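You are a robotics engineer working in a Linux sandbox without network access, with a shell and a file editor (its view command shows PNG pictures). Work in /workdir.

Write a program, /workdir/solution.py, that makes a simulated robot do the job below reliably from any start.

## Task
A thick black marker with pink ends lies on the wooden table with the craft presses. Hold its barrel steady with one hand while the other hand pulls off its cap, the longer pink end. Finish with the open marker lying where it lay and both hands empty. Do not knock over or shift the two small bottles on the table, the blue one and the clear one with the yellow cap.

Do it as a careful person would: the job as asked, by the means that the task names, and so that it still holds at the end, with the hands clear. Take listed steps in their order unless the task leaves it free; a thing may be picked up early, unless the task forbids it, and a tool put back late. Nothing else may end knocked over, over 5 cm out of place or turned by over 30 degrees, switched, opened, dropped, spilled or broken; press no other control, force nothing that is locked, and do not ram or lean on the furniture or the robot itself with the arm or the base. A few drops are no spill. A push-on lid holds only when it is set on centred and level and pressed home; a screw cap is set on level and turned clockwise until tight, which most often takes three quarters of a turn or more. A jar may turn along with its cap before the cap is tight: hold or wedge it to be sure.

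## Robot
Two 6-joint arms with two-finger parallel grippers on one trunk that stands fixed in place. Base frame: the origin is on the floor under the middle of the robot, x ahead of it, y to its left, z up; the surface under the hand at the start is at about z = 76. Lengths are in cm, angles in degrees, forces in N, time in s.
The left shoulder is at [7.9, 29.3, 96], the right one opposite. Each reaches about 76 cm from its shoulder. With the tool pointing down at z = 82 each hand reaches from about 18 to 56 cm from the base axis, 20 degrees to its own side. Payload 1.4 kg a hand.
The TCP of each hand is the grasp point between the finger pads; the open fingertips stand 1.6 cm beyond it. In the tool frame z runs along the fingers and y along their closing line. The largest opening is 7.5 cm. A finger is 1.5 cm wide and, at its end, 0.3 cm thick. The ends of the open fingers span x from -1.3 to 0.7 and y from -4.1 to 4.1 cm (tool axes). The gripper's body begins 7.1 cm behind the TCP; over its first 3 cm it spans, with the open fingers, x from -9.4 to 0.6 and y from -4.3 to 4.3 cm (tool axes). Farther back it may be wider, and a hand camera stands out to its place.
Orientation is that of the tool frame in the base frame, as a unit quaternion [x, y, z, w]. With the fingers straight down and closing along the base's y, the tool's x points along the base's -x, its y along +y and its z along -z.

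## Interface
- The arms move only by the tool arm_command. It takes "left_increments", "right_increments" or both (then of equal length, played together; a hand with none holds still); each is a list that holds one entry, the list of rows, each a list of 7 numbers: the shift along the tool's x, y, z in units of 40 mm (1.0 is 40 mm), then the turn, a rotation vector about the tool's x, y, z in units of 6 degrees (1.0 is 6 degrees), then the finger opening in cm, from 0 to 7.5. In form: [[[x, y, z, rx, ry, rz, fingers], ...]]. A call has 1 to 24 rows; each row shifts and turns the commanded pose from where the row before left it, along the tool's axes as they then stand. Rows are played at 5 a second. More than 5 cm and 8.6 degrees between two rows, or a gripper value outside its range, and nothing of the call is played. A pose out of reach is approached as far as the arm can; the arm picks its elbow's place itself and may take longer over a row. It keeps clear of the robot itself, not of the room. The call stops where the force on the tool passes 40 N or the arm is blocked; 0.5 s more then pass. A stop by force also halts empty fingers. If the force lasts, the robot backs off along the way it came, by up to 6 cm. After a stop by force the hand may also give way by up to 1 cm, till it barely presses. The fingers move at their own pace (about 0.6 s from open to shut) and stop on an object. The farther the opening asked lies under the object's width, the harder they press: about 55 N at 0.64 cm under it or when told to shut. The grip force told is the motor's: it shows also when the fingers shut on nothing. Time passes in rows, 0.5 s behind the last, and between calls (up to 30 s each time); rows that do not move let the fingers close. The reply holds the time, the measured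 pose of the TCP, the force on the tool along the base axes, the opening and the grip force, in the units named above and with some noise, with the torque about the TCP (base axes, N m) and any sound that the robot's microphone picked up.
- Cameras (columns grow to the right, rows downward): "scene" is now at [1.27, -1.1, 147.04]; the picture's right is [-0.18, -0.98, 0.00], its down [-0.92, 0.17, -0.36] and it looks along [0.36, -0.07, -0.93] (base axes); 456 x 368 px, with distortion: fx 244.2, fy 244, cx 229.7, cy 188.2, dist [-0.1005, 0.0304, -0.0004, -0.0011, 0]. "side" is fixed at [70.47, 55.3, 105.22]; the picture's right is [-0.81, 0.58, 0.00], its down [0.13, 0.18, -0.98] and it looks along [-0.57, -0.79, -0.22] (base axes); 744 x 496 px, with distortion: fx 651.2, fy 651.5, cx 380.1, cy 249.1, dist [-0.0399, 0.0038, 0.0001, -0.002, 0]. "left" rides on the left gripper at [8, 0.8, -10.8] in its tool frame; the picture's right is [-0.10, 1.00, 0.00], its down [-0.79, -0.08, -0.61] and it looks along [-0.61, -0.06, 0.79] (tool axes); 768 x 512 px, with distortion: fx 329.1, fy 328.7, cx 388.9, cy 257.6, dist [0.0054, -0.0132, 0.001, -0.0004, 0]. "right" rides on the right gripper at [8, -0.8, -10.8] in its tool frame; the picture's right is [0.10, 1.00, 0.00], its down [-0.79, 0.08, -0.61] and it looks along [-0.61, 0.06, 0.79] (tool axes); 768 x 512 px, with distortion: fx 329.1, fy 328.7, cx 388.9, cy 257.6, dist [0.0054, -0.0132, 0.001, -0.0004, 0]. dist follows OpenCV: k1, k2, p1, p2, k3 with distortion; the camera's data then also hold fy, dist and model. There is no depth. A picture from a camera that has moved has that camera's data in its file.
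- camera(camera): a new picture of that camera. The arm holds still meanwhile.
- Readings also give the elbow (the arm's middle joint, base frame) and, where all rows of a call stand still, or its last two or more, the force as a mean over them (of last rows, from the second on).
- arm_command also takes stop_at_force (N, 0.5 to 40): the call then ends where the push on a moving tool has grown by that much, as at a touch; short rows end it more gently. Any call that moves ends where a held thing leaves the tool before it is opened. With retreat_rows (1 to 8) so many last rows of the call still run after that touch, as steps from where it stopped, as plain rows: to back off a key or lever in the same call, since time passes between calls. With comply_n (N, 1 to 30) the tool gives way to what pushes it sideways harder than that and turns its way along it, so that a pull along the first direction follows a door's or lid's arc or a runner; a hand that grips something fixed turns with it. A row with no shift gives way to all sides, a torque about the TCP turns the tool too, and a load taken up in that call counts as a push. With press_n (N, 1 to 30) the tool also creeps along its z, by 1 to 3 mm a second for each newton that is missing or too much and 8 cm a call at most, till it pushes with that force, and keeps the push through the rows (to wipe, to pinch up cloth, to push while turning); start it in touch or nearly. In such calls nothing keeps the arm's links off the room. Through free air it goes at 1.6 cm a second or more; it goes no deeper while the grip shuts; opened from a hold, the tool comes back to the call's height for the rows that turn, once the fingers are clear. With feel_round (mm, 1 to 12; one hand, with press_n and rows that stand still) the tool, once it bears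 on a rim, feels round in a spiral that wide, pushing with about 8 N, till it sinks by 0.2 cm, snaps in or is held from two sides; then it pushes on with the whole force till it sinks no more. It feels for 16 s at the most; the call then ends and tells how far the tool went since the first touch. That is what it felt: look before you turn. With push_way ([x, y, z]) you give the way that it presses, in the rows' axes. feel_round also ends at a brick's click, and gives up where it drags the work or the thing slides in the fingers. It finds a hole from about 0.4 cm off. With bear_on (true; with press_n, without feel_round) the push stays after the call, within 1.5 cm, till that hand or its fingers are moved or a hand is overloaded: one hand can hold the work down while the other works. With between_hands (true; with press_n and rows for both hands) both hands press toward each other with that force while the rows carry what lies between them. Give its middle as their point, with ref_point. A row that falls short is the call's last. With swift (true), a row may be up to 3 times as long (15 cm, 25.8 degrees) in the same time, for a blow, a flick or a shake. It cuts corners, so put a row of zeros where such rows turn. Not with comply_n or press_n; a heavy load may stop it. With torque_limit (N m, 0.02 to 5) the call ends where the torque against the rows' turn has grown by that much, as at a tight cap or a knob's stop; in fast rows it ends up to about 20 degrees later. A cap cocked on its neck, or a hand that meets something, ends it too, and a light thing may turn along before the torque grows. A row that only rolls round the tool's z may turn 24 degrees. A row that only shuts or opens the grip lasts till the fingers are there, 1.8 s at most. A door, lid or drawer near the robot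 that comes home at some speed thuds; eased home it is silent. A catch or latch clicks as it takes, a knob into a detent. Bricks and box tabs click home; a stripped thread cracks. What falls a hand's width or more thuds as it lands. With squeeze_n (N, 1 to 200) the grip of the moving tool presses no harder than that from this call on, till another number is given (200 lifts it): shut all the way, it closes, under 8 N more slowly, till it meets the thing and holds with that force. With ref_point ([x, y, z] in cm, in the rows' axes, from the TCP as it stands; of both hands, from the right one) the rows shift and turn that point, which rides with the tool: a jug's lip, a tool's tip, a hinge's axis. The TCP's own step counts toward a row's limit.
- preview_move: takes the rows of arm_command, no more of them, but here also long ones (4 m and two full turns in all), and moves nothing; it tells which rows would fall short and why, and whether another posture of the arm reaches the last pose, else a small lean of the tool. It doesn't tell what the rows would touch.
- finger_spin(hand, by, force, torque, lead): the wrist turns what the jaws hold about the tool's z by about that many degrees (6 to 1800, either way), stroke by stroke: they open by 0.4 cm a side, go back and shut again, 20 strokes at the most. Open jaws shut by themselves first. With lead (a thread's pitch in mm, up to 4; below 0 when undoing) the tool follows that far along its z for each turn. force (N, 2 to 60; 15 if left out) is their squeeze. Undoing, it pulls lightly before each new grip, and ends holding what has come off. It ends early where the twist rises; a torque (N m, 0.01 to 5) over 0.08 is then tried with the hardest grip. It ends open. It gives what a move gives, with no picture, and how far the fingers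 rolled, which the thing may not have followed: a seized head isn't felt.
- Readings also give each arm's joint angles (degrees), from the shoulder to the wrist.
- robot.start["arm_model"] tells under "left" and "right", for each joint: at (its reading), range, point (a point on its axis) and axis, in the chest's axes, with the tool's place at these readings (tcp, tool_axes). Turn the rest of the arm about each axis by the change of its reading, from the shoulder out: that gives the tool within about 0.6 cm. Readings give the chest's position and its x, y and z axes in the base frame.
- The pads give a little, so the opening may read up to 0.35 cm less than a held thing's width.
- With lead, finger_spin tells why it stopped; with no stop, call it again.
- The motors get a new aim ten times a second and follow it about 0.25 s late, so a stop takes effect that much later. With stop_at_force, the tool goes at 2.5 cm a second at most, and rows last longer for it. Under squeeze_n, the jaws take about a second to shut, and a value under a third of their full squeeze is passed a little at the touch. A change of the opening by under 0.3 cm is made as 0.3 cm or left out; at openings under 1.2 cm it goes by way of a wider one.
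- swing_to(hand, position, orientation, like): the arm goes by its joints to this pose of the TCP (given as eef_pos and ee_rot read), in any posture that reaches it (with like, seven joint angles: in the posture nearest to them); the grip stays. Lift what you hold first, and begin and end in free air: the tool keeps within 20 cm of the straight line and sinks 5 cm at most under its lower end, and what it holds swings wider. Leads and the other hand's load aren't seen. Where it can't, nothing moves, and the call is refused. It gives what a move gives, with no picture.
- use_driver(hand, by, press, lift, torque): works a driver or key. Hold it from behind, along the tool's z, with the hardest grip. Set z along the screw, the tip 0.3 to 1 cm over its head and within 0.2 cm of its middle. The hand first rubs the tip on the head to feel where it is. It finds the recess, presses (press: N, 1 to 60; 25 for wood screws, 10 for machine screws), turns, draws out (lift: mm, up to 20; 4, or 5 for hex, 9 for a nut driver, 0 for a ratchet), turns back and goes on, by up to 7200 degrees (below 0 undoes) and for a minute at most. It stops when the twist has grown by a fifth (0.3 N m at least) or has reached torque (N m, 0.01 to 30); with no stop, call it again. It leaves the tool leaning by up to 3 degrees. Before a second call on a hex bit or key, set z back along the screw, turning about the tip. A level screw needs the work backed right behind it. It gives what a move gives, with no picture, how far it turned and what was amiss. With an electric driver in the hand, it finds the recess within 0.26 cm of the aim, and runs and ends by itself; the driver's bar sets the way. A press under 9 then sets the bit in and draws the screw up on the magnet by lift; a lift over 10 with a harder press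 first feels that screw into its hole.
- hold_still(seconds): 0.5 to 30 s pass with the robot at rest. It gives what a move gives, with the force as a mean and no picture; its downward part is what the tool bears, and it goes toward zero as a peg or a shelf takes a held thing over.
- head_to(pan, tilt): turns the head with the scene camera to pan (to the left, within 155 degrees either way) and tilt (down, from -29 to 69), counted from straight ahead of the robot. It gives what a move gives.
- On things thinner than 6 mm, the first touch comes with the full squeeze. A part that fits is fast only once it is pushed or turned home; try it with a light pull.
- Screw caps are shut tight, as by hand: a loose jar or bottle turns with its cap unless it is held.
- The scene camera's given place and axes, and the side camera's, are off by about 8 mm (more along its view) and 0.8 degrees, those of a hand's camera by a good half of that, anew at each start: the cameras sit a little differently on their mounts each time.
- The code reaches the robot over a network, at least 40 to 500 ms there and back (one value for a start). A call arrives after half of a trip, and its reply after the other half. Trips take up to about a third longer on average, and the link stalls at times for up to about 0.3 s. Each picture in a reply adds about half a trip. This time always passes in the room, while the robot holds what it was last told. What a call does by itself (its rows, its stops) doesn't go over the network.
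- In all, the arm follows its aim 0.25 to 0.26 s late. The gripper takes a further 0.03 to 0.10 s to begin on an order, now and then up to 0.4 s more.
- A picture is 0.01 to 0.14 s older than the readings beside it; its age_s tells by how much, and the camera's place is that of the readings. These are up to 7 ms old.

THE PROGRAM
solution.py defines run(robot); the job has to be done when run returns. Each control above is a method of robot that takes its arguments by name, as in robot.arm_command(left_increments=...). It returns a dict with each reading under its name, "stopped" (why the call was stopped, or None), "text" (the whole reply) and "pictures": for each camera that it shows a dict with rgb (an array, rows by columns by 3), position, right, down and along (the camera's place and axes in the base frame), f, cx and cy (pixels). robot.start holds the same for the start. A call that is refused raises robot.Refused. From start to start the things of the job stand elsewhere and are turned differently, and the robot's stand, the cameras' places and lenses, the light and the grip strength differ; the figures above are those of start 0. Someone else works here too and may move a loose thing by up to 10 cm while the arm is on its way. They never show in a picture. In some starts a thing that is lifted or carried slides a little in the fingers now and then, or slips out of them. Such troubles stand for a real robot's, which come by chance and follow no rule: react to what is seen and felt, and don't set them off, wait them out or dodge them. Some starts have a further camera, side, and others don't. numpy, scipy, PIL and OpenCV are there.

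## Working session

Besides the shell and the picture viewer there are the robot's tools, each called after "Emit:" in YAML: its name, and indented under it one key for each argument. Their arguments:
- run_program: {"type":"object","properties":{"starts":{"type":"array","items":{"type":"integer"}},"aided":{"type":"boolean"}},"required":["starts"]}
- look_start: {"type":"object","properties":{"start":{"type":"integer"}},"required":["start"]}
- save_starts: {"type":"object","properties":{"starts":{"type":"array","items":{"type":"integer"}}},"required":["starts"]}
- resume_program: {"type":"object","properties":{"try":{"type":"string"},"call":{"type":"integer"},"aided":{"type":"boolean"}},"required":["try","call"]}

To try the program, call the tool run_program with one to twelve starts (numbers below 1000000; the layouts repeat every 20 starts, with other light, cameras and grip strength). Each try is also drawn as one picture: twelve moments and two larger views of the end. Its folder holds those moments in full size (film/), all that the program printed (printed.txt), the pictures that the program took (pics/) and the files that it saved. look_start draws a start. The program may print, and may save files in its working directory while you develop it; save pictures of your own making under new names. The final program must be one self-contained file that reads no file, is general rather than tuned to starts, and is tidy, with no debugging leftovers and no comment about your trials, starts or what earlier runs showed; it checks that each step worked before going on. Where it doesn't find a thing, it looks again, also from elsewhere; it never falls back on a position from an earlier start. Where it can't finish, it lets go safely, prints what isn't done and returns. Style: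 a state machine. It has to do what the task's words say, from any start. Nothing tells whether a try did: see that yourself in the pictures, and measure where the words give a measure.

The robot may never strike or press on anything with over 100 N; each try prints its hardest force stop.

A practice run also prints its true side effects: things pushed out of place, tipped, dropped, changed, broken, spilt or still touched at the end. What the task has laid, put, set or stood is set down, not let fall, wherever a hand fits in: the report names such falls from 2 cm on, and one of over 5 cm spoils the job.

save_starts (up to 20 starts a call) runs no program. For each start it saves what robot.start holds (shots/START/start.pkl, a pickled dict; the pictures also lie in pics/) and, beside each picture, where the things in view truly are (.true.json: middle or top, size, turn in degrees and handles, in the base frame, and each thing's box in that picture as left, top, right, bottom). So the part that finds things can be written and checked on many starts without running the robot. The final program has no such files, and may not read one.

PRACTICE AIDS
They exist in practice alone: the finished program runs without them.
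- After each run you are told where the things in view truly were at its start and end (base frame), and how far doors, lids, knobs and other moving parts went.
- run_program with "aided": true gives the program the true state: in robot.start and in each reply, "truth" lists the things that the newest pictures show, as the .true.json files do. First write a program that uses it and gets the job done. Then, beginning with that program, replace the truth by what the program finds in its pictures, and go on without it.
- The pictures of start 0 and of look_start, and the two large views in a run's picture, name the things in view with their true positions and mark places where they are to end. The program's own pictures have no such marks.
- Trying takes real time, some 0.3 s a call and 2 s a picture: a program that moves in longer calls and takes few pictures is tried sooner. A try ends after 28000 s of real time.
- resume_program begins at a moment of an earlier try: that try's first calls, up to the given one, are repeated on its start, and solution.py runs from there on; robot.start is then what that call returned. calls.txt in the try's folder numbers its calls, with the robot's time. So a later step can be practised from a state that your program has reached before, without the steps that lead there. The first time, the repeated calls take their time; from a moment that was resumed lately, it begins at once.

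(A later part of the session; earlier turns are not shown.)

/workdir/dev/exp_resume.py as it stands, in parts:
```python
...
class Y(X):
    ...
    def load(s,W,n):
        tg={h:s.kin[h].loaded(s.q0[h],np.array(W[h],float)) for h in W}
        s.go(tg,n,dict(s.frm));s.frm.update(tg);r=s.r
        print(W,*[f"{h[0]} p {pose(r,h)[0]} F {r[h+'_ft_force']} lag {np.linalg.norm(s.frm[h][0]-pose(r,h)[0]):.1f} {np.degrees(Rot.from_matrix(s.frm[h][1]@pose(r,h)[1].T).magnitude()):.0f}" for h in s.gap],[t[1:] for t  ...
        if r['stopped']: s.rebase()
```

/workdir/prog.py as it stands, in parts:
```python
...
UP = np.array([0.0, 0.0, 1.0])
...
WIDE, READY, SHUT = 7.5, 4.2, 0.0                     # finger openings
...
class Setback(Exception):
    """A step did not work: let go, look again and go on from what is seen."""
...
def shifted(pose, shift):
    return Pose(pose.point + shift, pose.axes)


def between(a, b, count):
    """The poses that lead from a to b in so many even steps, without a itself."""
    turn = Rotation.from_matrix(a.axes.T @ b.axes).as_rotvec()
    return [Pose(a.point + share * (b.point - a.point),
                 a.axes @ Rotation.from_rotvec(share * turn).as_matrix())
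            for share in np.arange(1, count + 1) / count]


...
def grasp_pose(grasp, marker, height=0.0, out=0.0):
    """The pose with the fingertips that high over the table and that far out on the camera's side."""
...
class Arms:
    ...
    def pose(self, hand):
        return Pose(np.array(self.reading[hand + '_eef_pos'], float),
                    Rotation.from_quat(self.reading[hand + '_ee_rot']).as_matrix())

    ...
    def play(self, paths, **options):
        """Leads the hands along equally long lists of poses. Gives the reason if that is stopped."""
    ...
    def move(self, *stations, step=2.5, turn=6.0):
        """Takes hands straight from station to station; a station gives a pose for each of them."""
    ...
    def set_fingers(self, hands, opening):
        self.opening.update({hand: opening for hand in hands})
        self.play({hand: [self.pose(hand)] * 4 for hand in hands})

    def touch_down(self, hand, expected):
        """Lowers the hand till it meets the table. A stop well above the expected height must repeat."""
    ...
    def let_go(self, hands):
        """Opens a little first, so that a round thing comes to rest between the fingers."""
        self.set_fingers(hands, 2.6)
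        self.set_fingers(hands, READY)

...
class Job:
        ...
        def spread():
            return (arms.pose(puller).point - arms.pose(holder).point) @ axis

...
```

```bash
cd /workdir; sed -n 420,1100p prog.py
```

```text
            view.position += pose.axes @ np.median(errors, axis=0)
        return view

    def play(self, paths, **options):
        """Leads the hands along equally long lists of poses. Gives the reason if that is stopped."""
        def row(a, b, opening):
            turn = Rotation.from_matrix(a.axes.T @ b.axes).as_rotvec(degrees=True)
            return np.r_[(b.point - a.point) @ a.axes / 4, turn / 6, opening].tolist()

        rows = {hand: [row(a, b, self.opening[hand]) for a, b in zip(path, path[1:])]
                for hand, path in paths.items()}
        for first in range(0, max(map(len, rows.values())), 24):
            self.reading = self.robot.arm_command(
                **{hand + '_increments': [rows[hand][first:first + 24]] for hand in rows}, **options)
            if self.reading['stopped']:
                self.aims.clear()                     # a stop takes all commands back to the readings
                return self.reading['stopped']
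        return None

    def move(self, *stations, step=2.5, turn=6.0):
        """Takes hands straight from station to station; a station gives a pose for each of them."""
        paths = {hand: [self.aims.pop(hand, self.pose(hand))] for hand in stations[0]}
        for station in stations:
            count = max(steps_needed(paths[hand][-1], station[hand], step, turn) for hand in paths)
            for hand, path in paths.items():
                path += between(path[-1], station[hand], count)
        stopped = self.play(paths)
        if stopped:
            raise Setback(f'a move was stopped: {stopped}')

    def exert(self, postures, *stages, step, turn):
        """Has the hands, held in these postures, exert the forces of each stage in turn."""
        stations = [{hand: self.chains[hand].aim_for(postures[hand], force) for hand, force in stage.items()}
                    for stage in stages]
        self.move(*stations, step=step, turn=turn)
        self.aims.update(stations[-1])

    def set_fingers(self, hands, opening):
        self.opening.update({hand: opening for hand in hands})
        self.play({hand: [self.pose(hand)] * 4 for hand in hands})

    def touch_down(self, hand, expected):
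        """Lowers the hand till it meets the table. A stop well above the expected height must repeat."""
        for attempt in range(5):
            start = self.pose(hand)
            goal = shifted(start, -UP * max(start.point[2] - expected + 1.2, 1.2))
            stopped = self.play({hand: [start] + between(start, goal, steps_needed(start, goal, 0.2, 1))},
                                stop_at_force=4)
            height = self.pose(hand).point[2]
            if stopped and (height < expected + 0.25 or attempt and start.point[2] - height < 0.15):
                if height > expected + 1.2:
                    raise Setback(f'the {hand} hand came down on something')
                return
        raise Setback(f'the {hand} hand did not find the table')

    def let_go(self, hands):
        """Opens a little first, so that a round thing comes to rest between the fingers."""
        self.set_fingers(hands, 2.6)
        self.set_fingers(hands, READY)

    def park(self):
        """Lifts both hands clear of everything and takes them aside, out of the head camera's view."""
        height = TABLE + TRAVEL + 1.6
        lift = {hand: max(height - self.pose(hand).point[2], 0) for hand in HANDS}
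        if max(lift.values()) > 1:
            self.move({hand: shifted(self.pose(hand), lift[hand] * UP) for hand in HANDS}, step=1.5)
        self.opening = {hand: WIDE for hand in HANDS}
        self.move({hand: Pose(np.array([32.0, side * 50.0, height]), np.diag([-1.0, 1.0, -1.0]))
                   for hand, side in zip(HANDS, (1, -1))}, step=3.0)


# ---------------------------------------------------------------- the job

class State(Enum):
    CALIBRATE = auto()
    SURVEY = auto()
    DECIDE = auto()
    CARRY = auto()
    REACH = auto()
    GRIP = auto()
    PULL = auto()
    SET_DOWN = auto()
    RECOVER = auto()
    END = auto()


class Job:
    """Each state's method does its step, checks it and names the next state."""

    def __init__(self, robot):
        self.robot = robot
        self.arms = Arms(robot)
        self.marker, self.capped, self.bottles = None, True, {}    # as last surveyed
        self.home = None                              # where the marker lay when first touched
        self.touched = self.pulled = False
        self.carry_plan = None                        # grasp and goal
        self.cap_shift = None                         # from the cap's seat to where it is laid
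        self.sighted = {}                             # the marker in each hand's own readings
        self.gripped = {}                             # each hand's pose when it closed
        self.tug_round = self.setbacks = self.carries = 0
        self.trouble = None

    def run(self):
        steps = {State.CALIBRATE: self.calibrate, State.SURVEY: self.survey, State.DECIDE: self.decide,
                 State.CARRY: self.carry, State.REACH: self.reach, State.GRIP: self.grip,
                 State.PULL: self.pull, State.SET_DOWN: self.set_down, State.RECOVER: self.recover}
        state = State.CALIBRATE
        while state is not State.END:
            try:
                state = steps[state]()
            except (Setback, self.robot.Refused) as setback:
                print(f'{state.name}: {setback}')
                self.trouble = setback
                self.setbacks += 1
                state = State.RECOVER if self.setbacks <= MAX_SETBACKS + 2 else State.END
        self.report()

    def report(self):
        if self.trouble is None:
            print('Done: the cap is off and the open marker lies where it lay.')
        elif self.capped:
            print(f'Not done: the cap was not seen to be off ({self.trouble}).')
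        else:
            print(f'Not done: the cap is off, but the marker was not seen back in its place ({self.trouble}).')

    # -- looking and planning

    def calibrate(self):
        """Lets each hand's camera see its fingertips against the table, from two places."""
        for hand in HANDS:
            self.arms.view(hand)
        self.arms.park()
        for hand in HANDS:
            self.arms.view(hand)
        return State.SURVEY

    def outlooks(self):
        """Views of the table: from the head, then from each hand held over it."""
        for pan, tilt in ((0, 62), (15, 56), (-15, 68)):
            self.arms.reading = self.robot.head_to(pan=pan, tilt=tilt)
            yield View(self.robot.camera(camera='scene')['pictures']['scene'])
        for hand, side in zip(HANDS, (1, -1)):
            parked = self.arms.pose(hand)
            self.arms.move({hand: shifted(parked, [-4, -38 * side, 2])})
            view = self.arms.view(hand)
            self.arms.move({hand: parked})
            yield view

    def survey(self):
        self.arms.park()
        sighting, bottles = None, {}
        for view in self.outlooks():
            sighting = sighting or find_marker(view)
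            if sighting and not sighting[1] and not self.pulled:
                sighting = None
            for name in BOTTLES.keys() - bottles.keys():
                place = find_bottle(view, name)
                if place is not None:
                    bottles[name] = place
            if sighting and len(bottles) == len(BOTTLES):
                break
        if not sighting:
            raise Setback('the marker is not to be seen')
        self.marker, self.capped = sighting
        self.bottles = bottles
        if not self.touched:
            self.home = self.marker
        return State.DECIDE

    def decide(self):
        if self.capped and self.plan_uncapping(self.marker, MARGIN):
            return State.REACH
        if self.capped:
            self.carry_plan = self.plan_clearing()
            return State.CARRY
        shift, turn = apart(self.marker, self.home)
        if shift < HOME_SHIFT and turn < HOME_TURN:
            self.trouble = None
            return State.END
        grasp = self.carry_grasp(self.marker, self.home)
        if grasp is None:
            raise Setback('there is no room to bring the marker back')
        self.carry_plan = grasp, self.home
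        return State.CARRY

    def plan_uncapping(self, marker, margin):
        """Whether both hands can work on the marker there; if so, chooses the spot for the cap."""
        hold, pull = v_grasps(marker)
        spring = TUG_ROUNDS[self.tug_round][1]
        poses = [grasp_pose(hold, marker, out=out) for out in (0, spring / 3)]
        poses += [grasp_pose(pull._replace(tilt=V_TILT - 2.2 * out), marker, out=out)
                  for out in np.linspace(0, spring, 5)]
        if room(hand_points(poses), self.bottles) < margin:
            return False
        if not all(self.arms.chains[grasp.hand].reaches(grasp_pose(grasp, marker, height, out))
                   for grasp in (hold, pull) for height, out in ((0, 0), (13.5, 8))):
            return False
        way_home = swept_points(marker, self.home)
        drawn = grasp_pose(pull, marker, out=NIB_CLEAR)
        away = np.cross(marker.axis, UP) * np.sign(marker.axis[1])
        for aside, onward in CAP_SPOTS:
            shift = onward * marker.axis + aside * away
            poses = [drawn] + between(drawn, shifted(grasp_pose(pull, marker), shift), 4)
            if (room(hand_points(poses), self.bottles) >= 0.7 * margin
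                    and np.linalg.norm(way_home - spot(marker, CAP_MIDDLE) - shift, axis=1).min() > 4):
                self.cap_shift = shift
                return True
        return False

    def plan_clearing(self):
        """The grasp and the goal that bring the marker to the nearest spot with room to spare."""
        axis = heading(90 if self.marker.axis[1] > 0 else -90)
        goals = [Marker(np.array([x, y, TABLE + AXIS_HEIGHT]) - LENGTH / 2 * axis, axis)
                 for x, y in product(np.arange(27, 43, 1.0), np.arange(-14, 14.5, 1.0))]
        for goal in sorted(goals, key=lambda goal: apart(goal, self.marker)[0]):
            if self.plan_uncapping(goal, MARGIN + 1.5):
                grasp = self.carry_grasp(self.marker, goal)
                if grasp:
                    return grasp, goal
        raise Setback('there is no free spot to work in')

    def carry_grasp(self, start, goal):
        """The upright grasp on the barrel that has the most room on the way from start to goal."""
        if room(swept_points(start, goal), self.bottles) < BARREL_RADIUS + 0.3:
            return None
        rated = []
        for along, side in product((5.0, 3.5, 6.5, 2.0, 8.0), (-1, 1)):
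            grasp = Grasp(None, along, side, 0.0)
            first, last = grasp_pose(grasp, start), grasp_pose(grasp, goal)
            spare = room(hand_points([first] + between(first, last, 6)), self.bottles)
            rated.append((min(spare, 3.5), grasp, first, last))
        for spare, grasp, first, last in sorted(rated, key=lambda entry: -entry[0]):
            for hand in HANDS:
                if spare > MARGIN / 2 and all(map(self.arms.chains[hand].reaches, (first, last))):
                    return grasp._replace(hand=hand)
        return None

    # -- acting

    def sight(self, hand, marker, tolerance):
        """Takes the marker as this hand now sees it, unless it is gone from where it was."""
        if marker is None:
            raise Setback(f'the {hand} hand does not see the marker')
        shift, turn = apart(marker, self.sighted[hand])
        if shift > tolerance or turn > 15 or abs(marker.axis[2]) > 0.2:
            raise Setback('the marker is no longer where it was')
        self.sighted[hand] = marker

    def close_on(self, grasp):
        self.touched = True
        self.arms.touch_down(grasp.hand, grasp_pose(grasp, self.sighted[grasp.hand]).point[2])
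        self.arms.set_fingers([grasp.hand], SHUT)
        self.gripped[grasp.hand] = self.arms.pose(grasp.hand)
        self.check_held(grasp.hand)

    def check_held(self, *hands):
        for hand in hands:
            if not self.arms.holds(hand):
                raise Setback(f'the {hand} hand does not hold the marker')

    def carry(self):
        self.carries += 1
        if self.carries > MAX_CARRIES:
            raise Setback('the marker does not stay where it is put')
        grasp, goal = self.carry_plan
        arms, hand = self.arms, grasp.hand
        self.sighted[hand] = self.marker
        for height, tolerance in ((TRAVEL, 4.5), (9.0, 2.0)):
            arms.move({hand: grasp_pose(grasp, self.sighted[hand], height, out=height / 6)})
            sighting = find_marker(arms.view(hand))
            self.sight(hand, sighting and sighting[0], tolerance)
            arms.opening[hand] = READY
        for height in (4.0, 2.2):
            arms.move({hand: grasp_pose(grasp, self.sighted[hand], height)}, step=1.0)
        self.close_on(grasp)

        start = self.gripped[hand]
        turn = Rotation.from_rotvec(turn_between(self.marker.axis, goal.axis) * UP, degrees=True)
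        end = Pose(start.point + spot(goal, grasp.along) - spot(self.marker, grasp.along),
                   turn.as_matrix() @ start.axes)
        arms.move({hand: shifted(start, UP)}, {hand: shifted(end, UP)}, step=0.7, turn=4.0)
        self.check_held(hand)
        arms.move({hand: shifted(end, 0.6 * UP)})
        arms.touch_down(hand, end.point[2] + 0.3)
        arms.let_go([hand])
        return State.SURVEY

    def reach(self):
        """Brings both hands down around the marker, each steering by its own camera."""
        grasps = v_grasps(self.marker)
        self.sighted = {grasp.hand: self.marker for grasp in grasps}

        def station(height, out=0.0):
            return {grasp.hand: grasp_pose(grasp, self.sighted[grasp.hand], height, out) for grasp in grasps}

        def look(tolerance):
            for hand, guess in self.sighted.items():
                self.sight(hand, fit_marker(self.arms.view(hand), guess), tolerance)

        self.arms.move(station(TRAVEL, 8), station(13.5, 8))
        look(4.5)
        self.arms.opening = {hand: READY for hand in HANDS}
        self.arms.move(station(13.5, 1), station(6.5, 1), step=1.5)
        look(2.0)
        self.arms.move(station(6.5, 0.5), station(3.0), step=0.7)
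        look(1.2)
        self.arms.move(station(1.2), step=0.6)
        self.arms.move(station(1.2))
        return State.GRIP

    def grip(self):
        for grasp in v_grasps(self.marker):
            self.close_on(grasp)
        return State.PULL

    def pull(self):
        """Holds the barrel down and tugs ever harder. A short tug is over before the freed hand flies far."""
        arms = self.arms
        holder, puller = (grasp.hand for grasp in v_grasps(self.marker))
        postures = {hand: arms.angles(hand) for hand in HANDS}
        axis = self.marker.axis

        def forces(pull):
            return {holder: -PRESS * UP - max(pull - FRICTION, 0) * axis, puller: pull * axis}

        def spread():
            return (arms.pose(puller).point - arms.pose(holder).point) @ axis

        seated, self.pulled = spread(), True
        arms.exert(postures, forces(0), forces(BASE_PULL), step=1.5, turn=3.0)
        tugs = iter(TUG_ROUNDS[self.tug_round][0])
        while spread() < seated + 2.0:
            self.check_held(holder, puller)
            peak = next(tugs, None)
            if peak is None:
                self.tug_round = min(self.tug_round + 1, len(TUG_ROUNDS) - 1)
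                raise Setback('the cap has not come off')
            arms.exert(postures, forces(peak), forces(BASE_PULL), step=4.9, turn=8.5)
        return State.SET_DOWN

    def set_down(self):
        """Draws the cap clear of the nib and lays it aside; slides the barrel back; lets both go."""
        arms = self.arms
        holder, puller = (grasp.hand for grasp in v_grasps(self.marker))
        drawn = shifted(self.gripped[puller], NIB_CLEAR * self.marker.axis + 0.3 * UP)
        arms.move({puller: drawn}, step=0.8, turn=2.0)
        goals = {holder: self.gripped[holder], puller: shifted(self.gripped[puller], self.cap_shift)}
        for _ in range(2):                            # the second move makes up for the joints' friction
            arms.move({hand: shifted(goal, 0.4 * UP) for hand, goal in goals.items()}, step=0.8, turn=2.0)
        for hand, goal in goals.items():
            arms.touch_down(hand, goal.point[2] + 0.3)
        arms.let_go(HANDS)
        return State.SURVEY

    def recover(self):
        """Eases off, sets down whatever is held and lets go of it."""
        arms = self.arms
        if arms.aims:
            arms.move({hand: arms.pose(hand) for hand in arms.aims}, step=1.5, turn=3.0)
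        shut = [hand for hand in HANDS if arms.opening[hand] == SHUT]
        for hand in filter(arms.holds, shut):
            start = arms.pose(hand)
            arms.play({hand: [start] + between(start, shifted(start, -3 * UP), 15)}, stop_at_force=4)
        if shut:
            arms.let_go(shut)
        if self.setbacks < MAX_SETBACKS:
            return State.SURVEY
        arms.park()
        return State.END


def run(robot):
    Job(robot).run()
```

```bash
cd /workdir; cat dev/hook.py; ls runs | tail -20
```

```text
# ======== development hook
import sys,gzip,pickle,time
np.set_printoptions(precision=2,suppress=True,linewidth=220)
def _tr(r):
    T={t['name']:t for t in r.get('truth',[])}
    return ' '.join(f"{k[:4] if k!='marker cap' else 'cap'}{T[k]['centre']}/{T[k]['yaw']:.0f}/{T[k]['tilt']}" for k in('art marker','marker cap') if k in T)
class _Rec:
    def __init__(s,robot): s.robot=robot;s.start=robot.start;s.Refused=robot.Refused;s.log=[('start',{},robot.start)];s.f=open('dev.txt','w');s.n=0
    def say(s,*a): print(*a,file=s.f,flush=True)
    def __getattr__(s,name):
        def f(**kw):
            r=getattr(s.robot,name)(**kw);s.log.append((name,kw,r));s.n+=1
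            if name=='arm_command':
                hs=[h for h in HANDS if h+'_increments' in kw]
                s.say(f"  {s.n} t{r['clock']} n{len(kw[hs[0]+'_increments'][0])}",*[f"{h[0].upper() if h in hs else h[0]}{r[h+'_eef_pos']} F{r[h+'_ft_force']} g{r[h+'_finger_gap']}" for h in HANDS if h in hs or r[h+'_finger_gap']<2.5],r['stopped'] or '',*[l for l in r['text'].split('\n') if 'heard' in l],_tr(r))
            else: s.say(f'  {s.n}',name,kw,_tr(r))
            return r
        return f
def run(robot):
    rec=_Rec(robot);job=Job(rec);trail=[]
    def wrap(name):
        fn=getattr(job,name)
        def g(*a):
            if name=='sight':
                m=a[1];rec.say('  sight',a[0],m and (spot(m,6),'yaw %.1f pitch %.1f'%(turn_between(heading(90),m.axis),57.3*m.axis[2]),'d %.2f %.1f'%apart(m,job.sighted[a[0]])));return fn(*a)
            rec.say(name.upper());trail.append(name[:4])
            try: r=fn(*a)
            except Exception as e: rec.say('  !!',repr(e));raise
            if name=='survey': rec.say('  marker',spot(job.marker,6),'yaw %.1f'%turn_between(heading(90),job.marker.axis),job.capped,job.bottles,'off home %.2f %.1f'%apart(job.marker,job.home))
            if name=='decide': rec.say('  ',r,job.carry_plan and (job.carry_plan[0],spot(job.carry_plan[1],6)),job.cap_shift)
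            return r
        setattr(job,name,g)
    for n in 'calibrate survey decide carry reach grip pull set_down recover sight'.split(): wrap(n)
    if '_tweak' in globals(): _tweak(job,rec)
    try: job.run()
    finally:
        rec.say('mount',{h:np.array(v) .tolist() and np.median(v,0) for h,v in job.arms.mount_errors.items()},'TRAIL',*trail)
        pickle.dump(rec.log,gzip.open('log.pkl.gz','wb',1))
002_start0
003_start0
004_start0
004_start3
004_start9
005_start3
006_start3
007_start3
008_start3
009_start1
009_start10
009_start2
009_start4
009_start5
009_start6
009_start7
009_start8
010_start0
010_start1
```

```bash
cd /workdir; grep -v " camera \| head_to" runs/010_start1/dev.txt | sed -e 's/the push on the \(left\|right\) tool has grown by/PUSH/' | cut -c1-230
```

```text
CALIBRATE
  3 t3.5 n13 L[31.76, 50.11, 96.69] F[-6.9, -4.4, -3.3] g7.5 R[31.84, -49.85, 96.76] F[-6.4, 5.6, -2.9] g7.5  art [33.0, 1.1, 77.0]/180/90
SURVEY
  6 t4.8 n1 L[32.04, 50.01, 96.57] F[-4.9, -3.5, -1.8] g7.5 R[31.99, -50.0, 96.54] F[-5.4, 4.5, -3.1] g7.5  art [33.0, 1.1, 77.0]/180/90
  marker [33.3   1.18 76.95] yaw -0.1 True {'blue': array([ 36.2, -21.2]), 'yellow': array([39.2, 20.2])} off home 0.00 0.0
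DECIDE
   State.CARRY (Grasp(hand='right', along=5.0, side=-1, tilt=0.0), array([29.  ,  3.65, 76.95])) [-3.  5.  0.]
CARRY
  9 t10.9 n19 R[33.16, -3.34, 97.1] F[-6.2, -6.9, -3.7] g7.5  art [33.0, 1.1, 77.0]/180/90 cap[33.0, 6.2, 77.0]/180/90
  sight right (array([33.75, -0.68, 76.95]), 'yaw 3.6 pitch 0.0', 'd 1.91 3.7')
  11 t12.7 n5 R[33.99, -2.84, 86.95] F[0.7, 0.2, 2.8] g4.2  art [33.0, 1.1, 77.0]/180/90 cap[33.0, 6.2, 77.0]/180/90
  sight right (array([33.76,  0.19, 76.95]), 'yaw 2.9 pitch 0.0', 'd 0.87 0.7')
  13 t14.7 n6 R[33.72, -1.2, 81.35] F[-1.3, -3.0, 0.9] g4.2  art [33.0, 1.1, 77.0]/180/90 cap[33.0, 6.2, 77.0]/180/90
  14 t15.7 n2 R[34.12, -0.5, 80.0] F[-2.9, -4.1, 2.2] g4.2  art [33.0, 1.1, 77.0]/180/90 cap[33.0, 6.2, 77.0]/180/90
  15 t18.4 n18 R[33.98, -0.62, 78.15] F[0.7, -0.7, -1.3] g4.2 STOP 11 (right hand) art [33.0, 1.1, 77.0]/180/90 cap[33.0, 6.2, 77.0]/180/90
  16 t19.4 n9 R[33.97, -0.59, 78.15] F[-0.2, -0.1, 0.2] g4.2 STOP 2 (right hand) art [33.0, 1.1, 77.0]/180/90 cap[33.0, 6.2, 77.0]/180/90
  17 t20.8 n3 R[34.02, -0.57, 78.16] F[0.7, -1.0, 1.0] g1.85  art [33.0, 1.1, 77.0]/180/90 cap[33.1, 6.2, 77.0]/180/90
  18 t23.4 n10 R[29.87, 1.86, 78.65] F[3.2, 3.8, -1.8] g1.85  art [28.8, 3.5, 77.4]/180/90 cap[28.8, 8.6, 77.4]/180/90
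  19 t24.1 n1 R[29.64, 1.8, 78.71] F[3.0, 3.6, -1.9] g1.85  art [28.6, 3.5, 77.5]/-180/90 cap[28.5, 8.6, 77.5]/-180/90
  20 t25.6 n8 R[29.75, 1.94, 78.54] F[0.7, 0.6, -0.7] g1.85 STOP 5 (right hand) art [28.6, 3.7, 77.4]/-180/89 cap[28.6, 8.8, 77.4]/-180/89
  21 t26.8 n3 R[29.74, 2.06, 78.55] F[1.7, 0.5, 0.5] g2.55  art [28.8, 3.6, 77.0]/-180/90 cap[28.9, 8.8, 77.0]/-180/90
  22 t28.2 n3 R[29.73, 2.05, 78.54] F[1.5, 0.0, 0.5] g4.17  art [28.8, 3.6, 77.0]/-180/90 cap[28.9, 8.8, 77.0]/-180/90
SURVEY
  23 t31.4 n13 L[32.08, 50.05, 96.62] F[0.1, 0.5, -0.7] g7.5 R[29.72, 1.85, 95.98] F[0.0, -1.9, -3.9] g4.17  art [28.8, 3.6, 77.0]/-180/90 cap[28.9, 8.8, 77.0]/-180/90
  24 t35.5 n18 L[32.09, 50.05, 96.62] F[-0.8, -0.4, 0.2] g7.5 R[31.69, -49.8, 96.42] F[-4.7, 3.7, -3.3] g7.45  art [28.8, 3.6, 77.0]/-180/90
  marker [29.15  3.76 76.95] yaw 0.6 True {'blue': array([ 36.2, -21.2]), 'yellow': array([39.2, 20.2])} off home 4.89 0.6
DECIDE
   State.REACH (Grasp(hand='right', along=5.0, side=-1, tilt=0.0), array([29.  ,  3.65, 76.95])) [-3.05  4.97  0.  ]
REACH
  27 t41.5 n20 L[29.09, 17.61, 91.35] F[0.6, -0.8, 2.3] g7.5 R[29.94, -7.89, 91.6] F[0.8, -0.5, 1.2] g7.45  art [28.8, 3.6, 77.0]/-180/90 cap[28.9, 8.8, 77.0]/-180/90
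  sight right (array([29.38,  2.5 , 75.55]), 'yaw 1.4 pitch -3.6', 'd 1.28 0.9')
  sight left (array([28.94,  2.87, 77.27]), 'yaw -0.2 pitch -0.3', 'd 0.91 0.7')
  30 t44.8 n11 L[28.93, 9.46, 84.66] F[0.5, 0.4, 2.4] g4.2 R[29.25, -1.26, 83.23] F[-0.5, 0.9, 2.0] g4.17  art [28.8, 3.6, 77.0]/-180/90 cap[28.9, 8.8, 77.0]/-180/90
  sight right (array([29.88,  2.85, 76.19]), 'yaw 1.2 pitch -3.9', 'd 0.62 0.2')
  sight left (array([28.6 ,  3.31, 77.61]), 'yaw -0.6 pitch -0.4', 'd 0.56 0.4')
  33 t47.4 n8 L[28.65, 9.07, 81.28] F[1.2, 0.8, 2.5] g4.2 R[30.08, -0.37, 80.1] F[2.1, -1.6, 2.2] g4.17  art [28.8, 3.6, 77.0]/-180/90 cap[28.9, 8.8, 77.0]/-180/90
  sight right (array([29.72,  3.16, 76.16]), 'yaw 1.4 pitch -3.7', 'd 0.35 0.2')
  sight left (array([28.56,  3.45, 77.64]), 'yaw -0.6 pitch -0.6', 'd 0.14 0.0')
  36 t49.1 n4 L[28.56, 9.17, 79.39] F[0.8, -0.3, 2.3] g4.2 R[29.79, -0.28, 78.24] F[2.9, 0.3, 1.5] g4.17  art [28.8, 3.6, 77.0]/-180/90 cap[28.9, 8.8, 77.0]/-180/90
  37 t49.9 n1 L[28.68, 9.26, 79.39] F[0.1, -0.3, 1.6] g4.2 R[29.74, -0.32, 78.12] F[-1.1, -1.2, 0.8] g4.17  art [28.8, 3.6, 77.0]/-180/90 cap[28.9, 8.8, 77.0]/-180/90
GRIP
  38 t52.3 n12 R[29.82, -0.25, 77.01] F[0.9, -1.2, 0.8] g4.17 STOP 9 (right hand) art [28.8, 3.6, 77.0]/-180/90 cap[28.9, 8.8, 77.0]/-180/90
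  39 t53.7 n3 R[29.82, -0.26, 77.0] F[-0.2, -0.2, -1.1] g1.82  art [28.9, 3.6, 77.0]/-180/90 cap[28.9, 8.8, 77.0]/-180/90
  40 t55.7 n12 L[28.54, 9.32, 78.42] F[-0.3, -0.7, -2.4] g4.2 r[29.85, -0.27, 77.01] F[0.3, 0.5, -0.7] g1.82 STOP 7 (left hand) art [28.9, 3.7, 77.0]/-180/90 cap[28.9, 8.8, 77.0]/-180/90
  41 t57.1 n3 L[28.59, 9.27, 78.42] F[1.4, -0.8, 0.4] g1.93 r[29.8, -0.27, 77.01] F[0.1, 0.3, 0.1] g1.82  art [28.8, 3.7, 77.0]/-180/90 cap[28.8, 8.8, 77.0]/180/90
PULL
  42 t59.7 n10 L[28.58, 9.69, 78.29] F[1.8, -6.5, -0.1] g1.93 R[29.66, -0.5, 76.84] F[0.3, 0.5, 16.2] g1.82  art [28.8, 3.7, 77.0]/180/90 cap[28.9, 8.8, 77.0]/180/90
  43 t60.6 n2 L[28.54, 9.72, 78.28] F[0.3, -4.9, 1.4] g1.93 R[29.69, -0.48, 76.83] F[1.1, 1.2, 13.4] g1.82  art [28.8, 3.8, 77.0]/180/90 cap[28.8, 8.9, 77.0]/180/90
  44 t62.2 n4 L[28.52, 9.77, 78.27] F[0.3, -6.5, 2.1] g1.93 R[29.65, -0.42, 76.79] F[0.5, 2.5, 12.4] g1.82  art [28.8, 3.8, 77.0]/180/90 cap[28.8, 8.9, 77.0]/180/89
  45 t63.6 n4 L[28.5, 9.81, 78.27] F[-0.7, -6.1, 0.2] g1.93 R[29.61, -0.35, 76.82] F[-0.1, -0.5, 14.4] g1.82  art [28.8, 3.9, 77.0]/-180/90 cap[28.8, 9.0, 77.0]/180/89
  46 t65.0 n4 L[28.46, 9.89, 78.26] F[-1.8, -7.3, 0.5] g1.93 R[29.68, -0.36, 76.81] F[-0.7, 1.1, 13.9] g1.82  art [28.8, 3.9, 77.0]/-180/90 cap[28.8, 9.0, 77.0]/180/90
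  47 t66.8 n6 L[28.46, 9.93, 78.28] F[-2.3, -6.3, 0.6] g1.93 R[29.72, -0.34, 76.81] F[-0.6, 2.6, 13.6] g1.82  art [28.7, 4.0, 77.0]/-180/90 cap[28.7, 9.1, 77.0]/-180/89
  48 t68.5 n6 L[28.72, 11.84, 78.25] F[0.9, 3.3, 10.1] g1.74 R[29.68, -0.54, 76.79] F[-1.0, 0.2, 13.9] g1.79  heard: pop art [28.8, 3.8, 77.0]/180/90 cap[29.1, 11.4, 77.1]/-177/90
SET_DOWN
  49 t70.4 n6 L[28.35, 13.22, 78.6] F[3.9, -2.4, -3.8] g1.74 r[29.7, -0.55, 76.8] F[-0.9, -0.3, 14.1] g1.79  art [28.8, 3.7, 77.0]/180/90 cap[28.4, 12.5, 77.4]/177/95
  50 t73.0 n10 L[25.79, 14.18, 78.85] F[2.1, -0.6, -2.0] g1.74 R[29.79, -0.29, 77.03] F[2.2, 2.0, -0.4] g1.79  art [28.7, 3.7, 77.0]/-180/90 cap[25.9, 13.5, 77.6]/175/96
  51 t73.8 n1 L[25.66, 14.16, 79.0] F[2.0, 0.6, -0.4] g1.74 R[29.62, -0.35, 77.2] F[2.4, 1.9, -1.1] g1.79  art [28.6, 3.6, 77.1]/180/91 cap[25.9, 13.5, 77.8]/175/96
  52 t75.9 n7 l[25.7, 14.16, 79.0] F[0.9, -0.4, 0.0] g1.74 R[29.89, -0.12, 76.98] F[0.3, 1.2, -2.0] g1.79 STOP 7 (right hand) art [28.9, 3.8, 77.0]/-180/90 cap[25.9, 13.5, 77.8]/175/96
  53 t77.6 n8 L[25.74, 14.13, 78.41] F[1.7, -0.4, -0.2] g1.74 r[29.89, -0.13, 76.97] F[0.7, -0.2, -0.6] g1.79 STOP 6 (left hand) art [28.9, 3.8, 77.0]/-180/90 cap[26.0, 13.5, 77.2]/175/96
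  54 t79.0 n3 L[25.69, 14.13, 78.41] F[0.9, 0.6, -1.7] g2.63 R[29.63, -0.12, 77.01] F[0.1, -0.3, 0.0] g2.6  art [29.0, 3.8, 76.9]/180/90 cap[25.6, 13.4, 77.0]/178/90
  55 t80.3 n3 L[25.67, 14.16, 78.41] F[0.1, -0.1, -1.4] g4.23 R[29.05, -0.19, 77.07] F[-0.9, -2.0, 2.7] g4.17  art [29.0, 3.8, 76.9]/180/90 cap[25.4, 13.4, 77.0]/178/88
SURVEY
  56 t83.7 n14 L[25.68, 14.2, 96.26] F[-2.4, 0.4, -3.7] g4.23 R[29.1, -0.22, 95.8] F[2.0, -1.1, -3.1] g4.2  art [29.0, 3.8, 76.9]/180/90 cap[25.4, 13.4, 77.0]/178/88
  57 t87.7 n17 L[32.12, 49.73, 97.15] F[-5.9, -4.6, -3.5] g7.5 R[31.69, -49.82, 97.31] F[-5.4, 4.2, -3.1] g7.5  art [29.0, 3.8, 76.9]/180/90
  marker [29.3   3.89 76.95] yaw 0.0 False {'blue': array([ 36.2, -21.2]), 'yellow': array([39.2, 20.2])} off home 4.83 0.1
DECIDE
   State.CARRY (Grasp(hand='right', along=5.0, side=-1, tilt=0.0), array([33.3 ,  1.18, 76.95])) [-3.05  4.97  0.  ]
CARRY
  60 t93.8 n20 R[29.66, -0.47, 96.51] F[-4.9, -8.0, -4.1] g7.5  art [29.0, 3.8, 76.9]/180/90 cap[25.4, 13.4, 77.0]/178/88
  sight right (array([30.03,  2.1 , 76.95]), 'yaw 3.0 pitch 0.0', 'd 1.93 3.0')
  62 t95.5 n4 R[30.41, -0.17, 86.86] F[-3.4, -4.4, 0.3] g4.2  art [29.0, 3.8, 76.9]/180/90 cap[25.4, 13.4, 77.0]/178/88
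  sight right (array([30.01,  2.83, 76.95]), 'yaw 3.0 pitch 0.0', 'd 0.73 0.0')
  64 t97.5 n6 R[30.04, 1.53, 81.46] F[-3.2, -7.1, 1.5] g4.2  art [29.0, 3.8, 76.9]/180/90 cap[25.4, 13.4, 77.0]/178/88
  65 t98.5 n2 R[30.27, 2.14, 79.98] F[0.6, 0.5, 3.0] g4.2  art [29.0, 3.8, 76.9]/180/90 cap[25.4, 13.4, 77.0]/178/88
  66 t100.2 n18 R[30.12, 1.89, 78.97] F[0.6, 0.5, 0.4] g4.2 STOP 6 (right hand) art [29.0, 3.8, 76.9]/180/90 cap[25.4, 13.4, 77.0]/178/88
  67 t102.5 n13 R[30.41, 2.24, 78.39] F[0.5, -0.3, 0.5] g4.2 STOP 8 (right hand) art [29.0, 3.8, 76.9]/180/90 cap[25.4, 13.4, 77.0]/178/88
  68 t103.7 n10 R[30.43, 2.28, 78.38] F[-0.3, -0.7, 0.6] g4.2 STOP 3 (right hand) art [29.0, 3.8, 76.9]/180/90 cap[25.4, 13.4, 77.0]/178/88
  69 t105.1 n3 R[30.42, 2.28, 78.38] F[1.4, 1.4, -0.6] g1.74  art [29.3, 3.8, 76.9]/-180/90 cap[25.4, 13.4, 77.0]/178/88
  70 t107.5 n9 R[34.07, -0.66, 78.77] F[0.3, 0.7, -1.8] g1.74  art [33.0, 0.9, 77.3]/180/91 cap[25.4, 13.4, 77.0]/178/88
  71 t108.2 n1 R[34.47, -0.39, 79.18] F[-3.5, -2.4, -1.1] g1.74  art [33.4, 1.2, 77.7]/180/90 cap[25.4, 13.4, 77.0]/178/88
  72 t109.5 n9 R[34.46, -0.36, 79.2] F[0.0, -0.6, -0.4] g1.74 STOP 3 (right hand) art [33.4, 1.2, 77.8]/180/90 cap[25.4, 13.4, 77.0]/178/88
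  73 t110.9 n9 R[34.5, -0.36, 79.21] F[-3.6, -3.3, 0.2] g1.74 STOP 4 (right hand) art [33.4, 1.2, 77.8]/180/90 cap[25.4, 13.4, 77.0]/178/88
  74 t112.3 n3 R[34.49, -0.36, 79.21] F[-1.1, -0.5, 0.9] g2.63  art [33.1, 1.1, 76.9]/178/90 cap[25.4, 13.4, 77.0]/178/88
  75 t113.7 n3 R[34.5, -0.36, 79.2] F[1.0, 1.6, 0.9] g4.23  art [33.0, 1.1, 76.9]/178/90 cap[25.4, 13.4, 77.0]/178/88
SURVEY
  76 t116.6 n12 L[32.2, 49.79, 97.21] F[-0.6, -0.9, 0.2] g7.5 R[34.48, -0.57, 95.95] F[-2.5, -3.6, -4.2] g4.23  art [33.0, 1.1, 76.9]/178/90 cap[25.4, 13.4, 77.0]/178/88
  77 t120.6 n17 L[32.13, 49.88, 96.84] F[-1.4, -1.3, 0.5] g7.5 R[31.84, -49.79, 96.77] F[-3.8, 3.4, -1.5] g7.5  art [33.0, 1.1, 76.9]/178/90
  marker [33.32  1.19 76.95] yaw -2.0 False {'blue': array([ 36.2, -21.2]), 'yellow': array([39.2, 20.2])} off home 0.03 1.9
DECIDE
   State.END (Grasp(hand='right', along=5.0, side=-1, tilt=0.0), array([33.3 ,  1.18, 76.95])) [-3.05  4.97  0.  ]
mount {'left': array([ 0.87,  0.46, -0.12]), 'right': array([-0.65, -0.26,  0.25])} TRAIL cali surv deci carr surv deci reac grip pull set_ surv deci carr surv deci
```

```bash
cd /workdir; python3 - <<'E'
import gzip,pickle
L=pickle.load(gzip.open('runs/010_start1/log.pkl.gz'))
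n,kw,r=L[48]
print([k for k in r]); print(r['text'][-900:])
print(L[15][2]['stopped']); print(L[15][2]['text'][:600])
E
cat runs/010_start1/printed.txt; ls runs/010_start1; nproc
```

```text
['stopped', 'text', 'clock', 'left_eef_pos', 'left_ee_rot', 'left_ft_force', 'left_wrist_torque', 'left_finger_gap', 'left_gripper_force', 'left_joint angles', 'left_elbow', 'right_eef_pos', 'right_ee_rot', 'right_ft_force', 'right_wrist_torque', 'right_finger_gap', 'right_gripper_force', 'right_joint angles', 'right_elbow', "left joints allow a turn about the tool's z of", "right joints allow a turn about the tool's z of", 'chest position', 'chest axes', 'head pan, tilt', 'heard', 'truth', 'pictures']
clock: 68.5
left_eef_pos: [28.72, 11.84, 78.25]
left_ee_rot: [0.656, 0.692, -0.209, 0.216]
left_ft_force: [0.9, 3.3, 10.1]
left_wrist_torque: [-0.16, 0.03, 0.0]
left_finger_gap: 1.74
left_gripper_force: 55.8
left_joint angles: [28.6, 13.4, 0.0, 144.0, 2.7, 60.6, -53.1]
left_elbow: [13.1, 26.1, 121.7]
right_eef_pos: [29.68, -0.54, 76.79]
right_ee_rot: [0.678, -0.668, -0.217, -0.214]
right_ft_force: [-1.0, 0.2, 13.9]
right_wrist_torque: [-0.08, -0.08, 0.02]
right_finger_gap: 1.79
right_gripper_force: 56.0
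right_joint angles: [44.6, 28.0, 0.0, 127.3, -1.6, 65.2, -40.4]
right_elbow: [16.3, -19.89, 119.3]
left joints allow a turn about the tool's z of: [60.0, -180.0]
right joints allow a turn about the tool's z of: [170.0, -80.0]
chest position: [-0.04, -0.0, 96.02]
chest axes: [[1.0, 0.0, 0.0002], [0.0, 1.0, -0.0001], [-0.0002, 0.0001, 1.0]]
head pan, tilt: [0.0, 62.0]
heard: pop
stopped in row 11 (right hand): the force on the tool changed by as much as was asked; the commanded pose now lies on the row's line, as far along as the tool got
clock: 18.4
left_eef_pos: [32.08, 50.05, 96.62]
left_ee_rot: [0.0, 1.0, 0.0, 0.002]
left_ft_force: [0.4, -0.7, -0.3]
left_wrist_torque: [-0.01, -0.01, 0.01]
left_finger_gap: 7.5
left_gripper_force: 0.0
left_joint angles: [-33.4, 20.4, 0.0, 83.5, 75.9, 89.9, -33.4]
left_elbow: [15.39, 36.2, 120.69]
right_eef_pos: [33.98, -0.62, 78.15]
right_ee_rot: [0.724, -0.69, 0.0, -0.004]
right_ft_force: [0.7, -0.7, -1.3]
right_wrist_torque: [0.0, -0.02, 0.04]
right_finger_gap: 4.2
right_gripper_force: 0.1
right_joint angles: [50.6, 46.9, 0.0, 84.9, 47.8, 90.0, -42.1]
right_elbow: [19.5, -13.6, 113.99]
righ
Done: the cap is off and the open marker lies where it lay.
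calls.txt
dev.txt
film
film.png
log.pkl.gz
pics
printed.txt
solution.py
2
```

```bash
cd /workdir; cp prog.py dev/prog_v1.py; python3 - <<'E'
s=open('prog.py').read()
a=s.index("    def touch_down(self, hand, expected):"); b=s.index("    def let_go(self, hands):")
s=s[:a]+'''    def touch_down(self, hand, pose):
        """Lowers the hand till it lags behind its command. Gives the pose at the height where it rests."""
        for depth in (1.4, 2.2, 3.0):
            aim = shifted(pose, -depth * UP)
            self.move({hand: aim}, step=0.4)
            self.aims[hand] = aim
            if self.pose(hand).point[2] > aim.point[2] + 1.0:
                return at_height(pose, self.pose(hand).point[2])
        raise Setback(f'the {hand} hand did not find the table')

'''+s[b:]
s=s.replace('''def between(a, b, count):''','''def at_height(pose, z):
    return shifted(pose, (z - pose.point[2]) * UP)


def between(a, b, count):''')
s=s.replace('''        self.arms.touch_down(grasp.hand, grasp_pose(grasp, self.sighted[grasp.hand]).point[2])
        self.arms.set_fingers([grasp.hand], SHUT)
        self.gripped[grasp.hand] = self.arms.pose(grasp.hand)
''','''        self.gripped[grasp.hand] = self.arms.touch_down(grasp.hand, grasp_pose(grasp, self.sighted[grasp.hand]))
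        self.arms.set_fingers([grasp.hand], SHUT)
''')
s=s.replace("arms.touch_down(hand, end.point[2] + 0.3)","arms.touch_down(hand, end)")
s=s.replace("arms.touch_down(hand, goal.point[2] + 0.3)","arms.touch_down(hand, goal)")
s=s.replace('''            start = arms.pose(hand)
            arms.play({hand: [start] + between(start, shifted(start, -3 * UP), 15)}, stop_at_force=4)
''','''            arms.touch_down(hand, at_height(arms.pose(hand), self.gripped[hand].point[2]))
''')
s=s.replace("while spread() < seated + 2.0:","while spread() < seated + 2.0 and 'pop' not in (arms.reading.get('heard') or ''):")
open('prog.py','w').write(s)
h=open('dev/hook.py').read()
h=h.replace("r['stopped'] or ''","(r['stopped'] or '')[:70]")
open('dev/hook.py','w').write(h)
E
cat > dev/build.sh <<'E'
#!/bin/bash
cd /workdir; cat prog.py dev/hook.py $1 > solution.py
E
chmod +x dev/build.sh; dev/build.sh
cat > dev/show.sh <<'E'
#!/bin/bash
grep -v " camera \| head_to" $1/dev.txt | sed -e 's/, /,/g' | cut -c1-${2:-200}
E
chmod +x dev/show.sh
```

```text
(no output)
```

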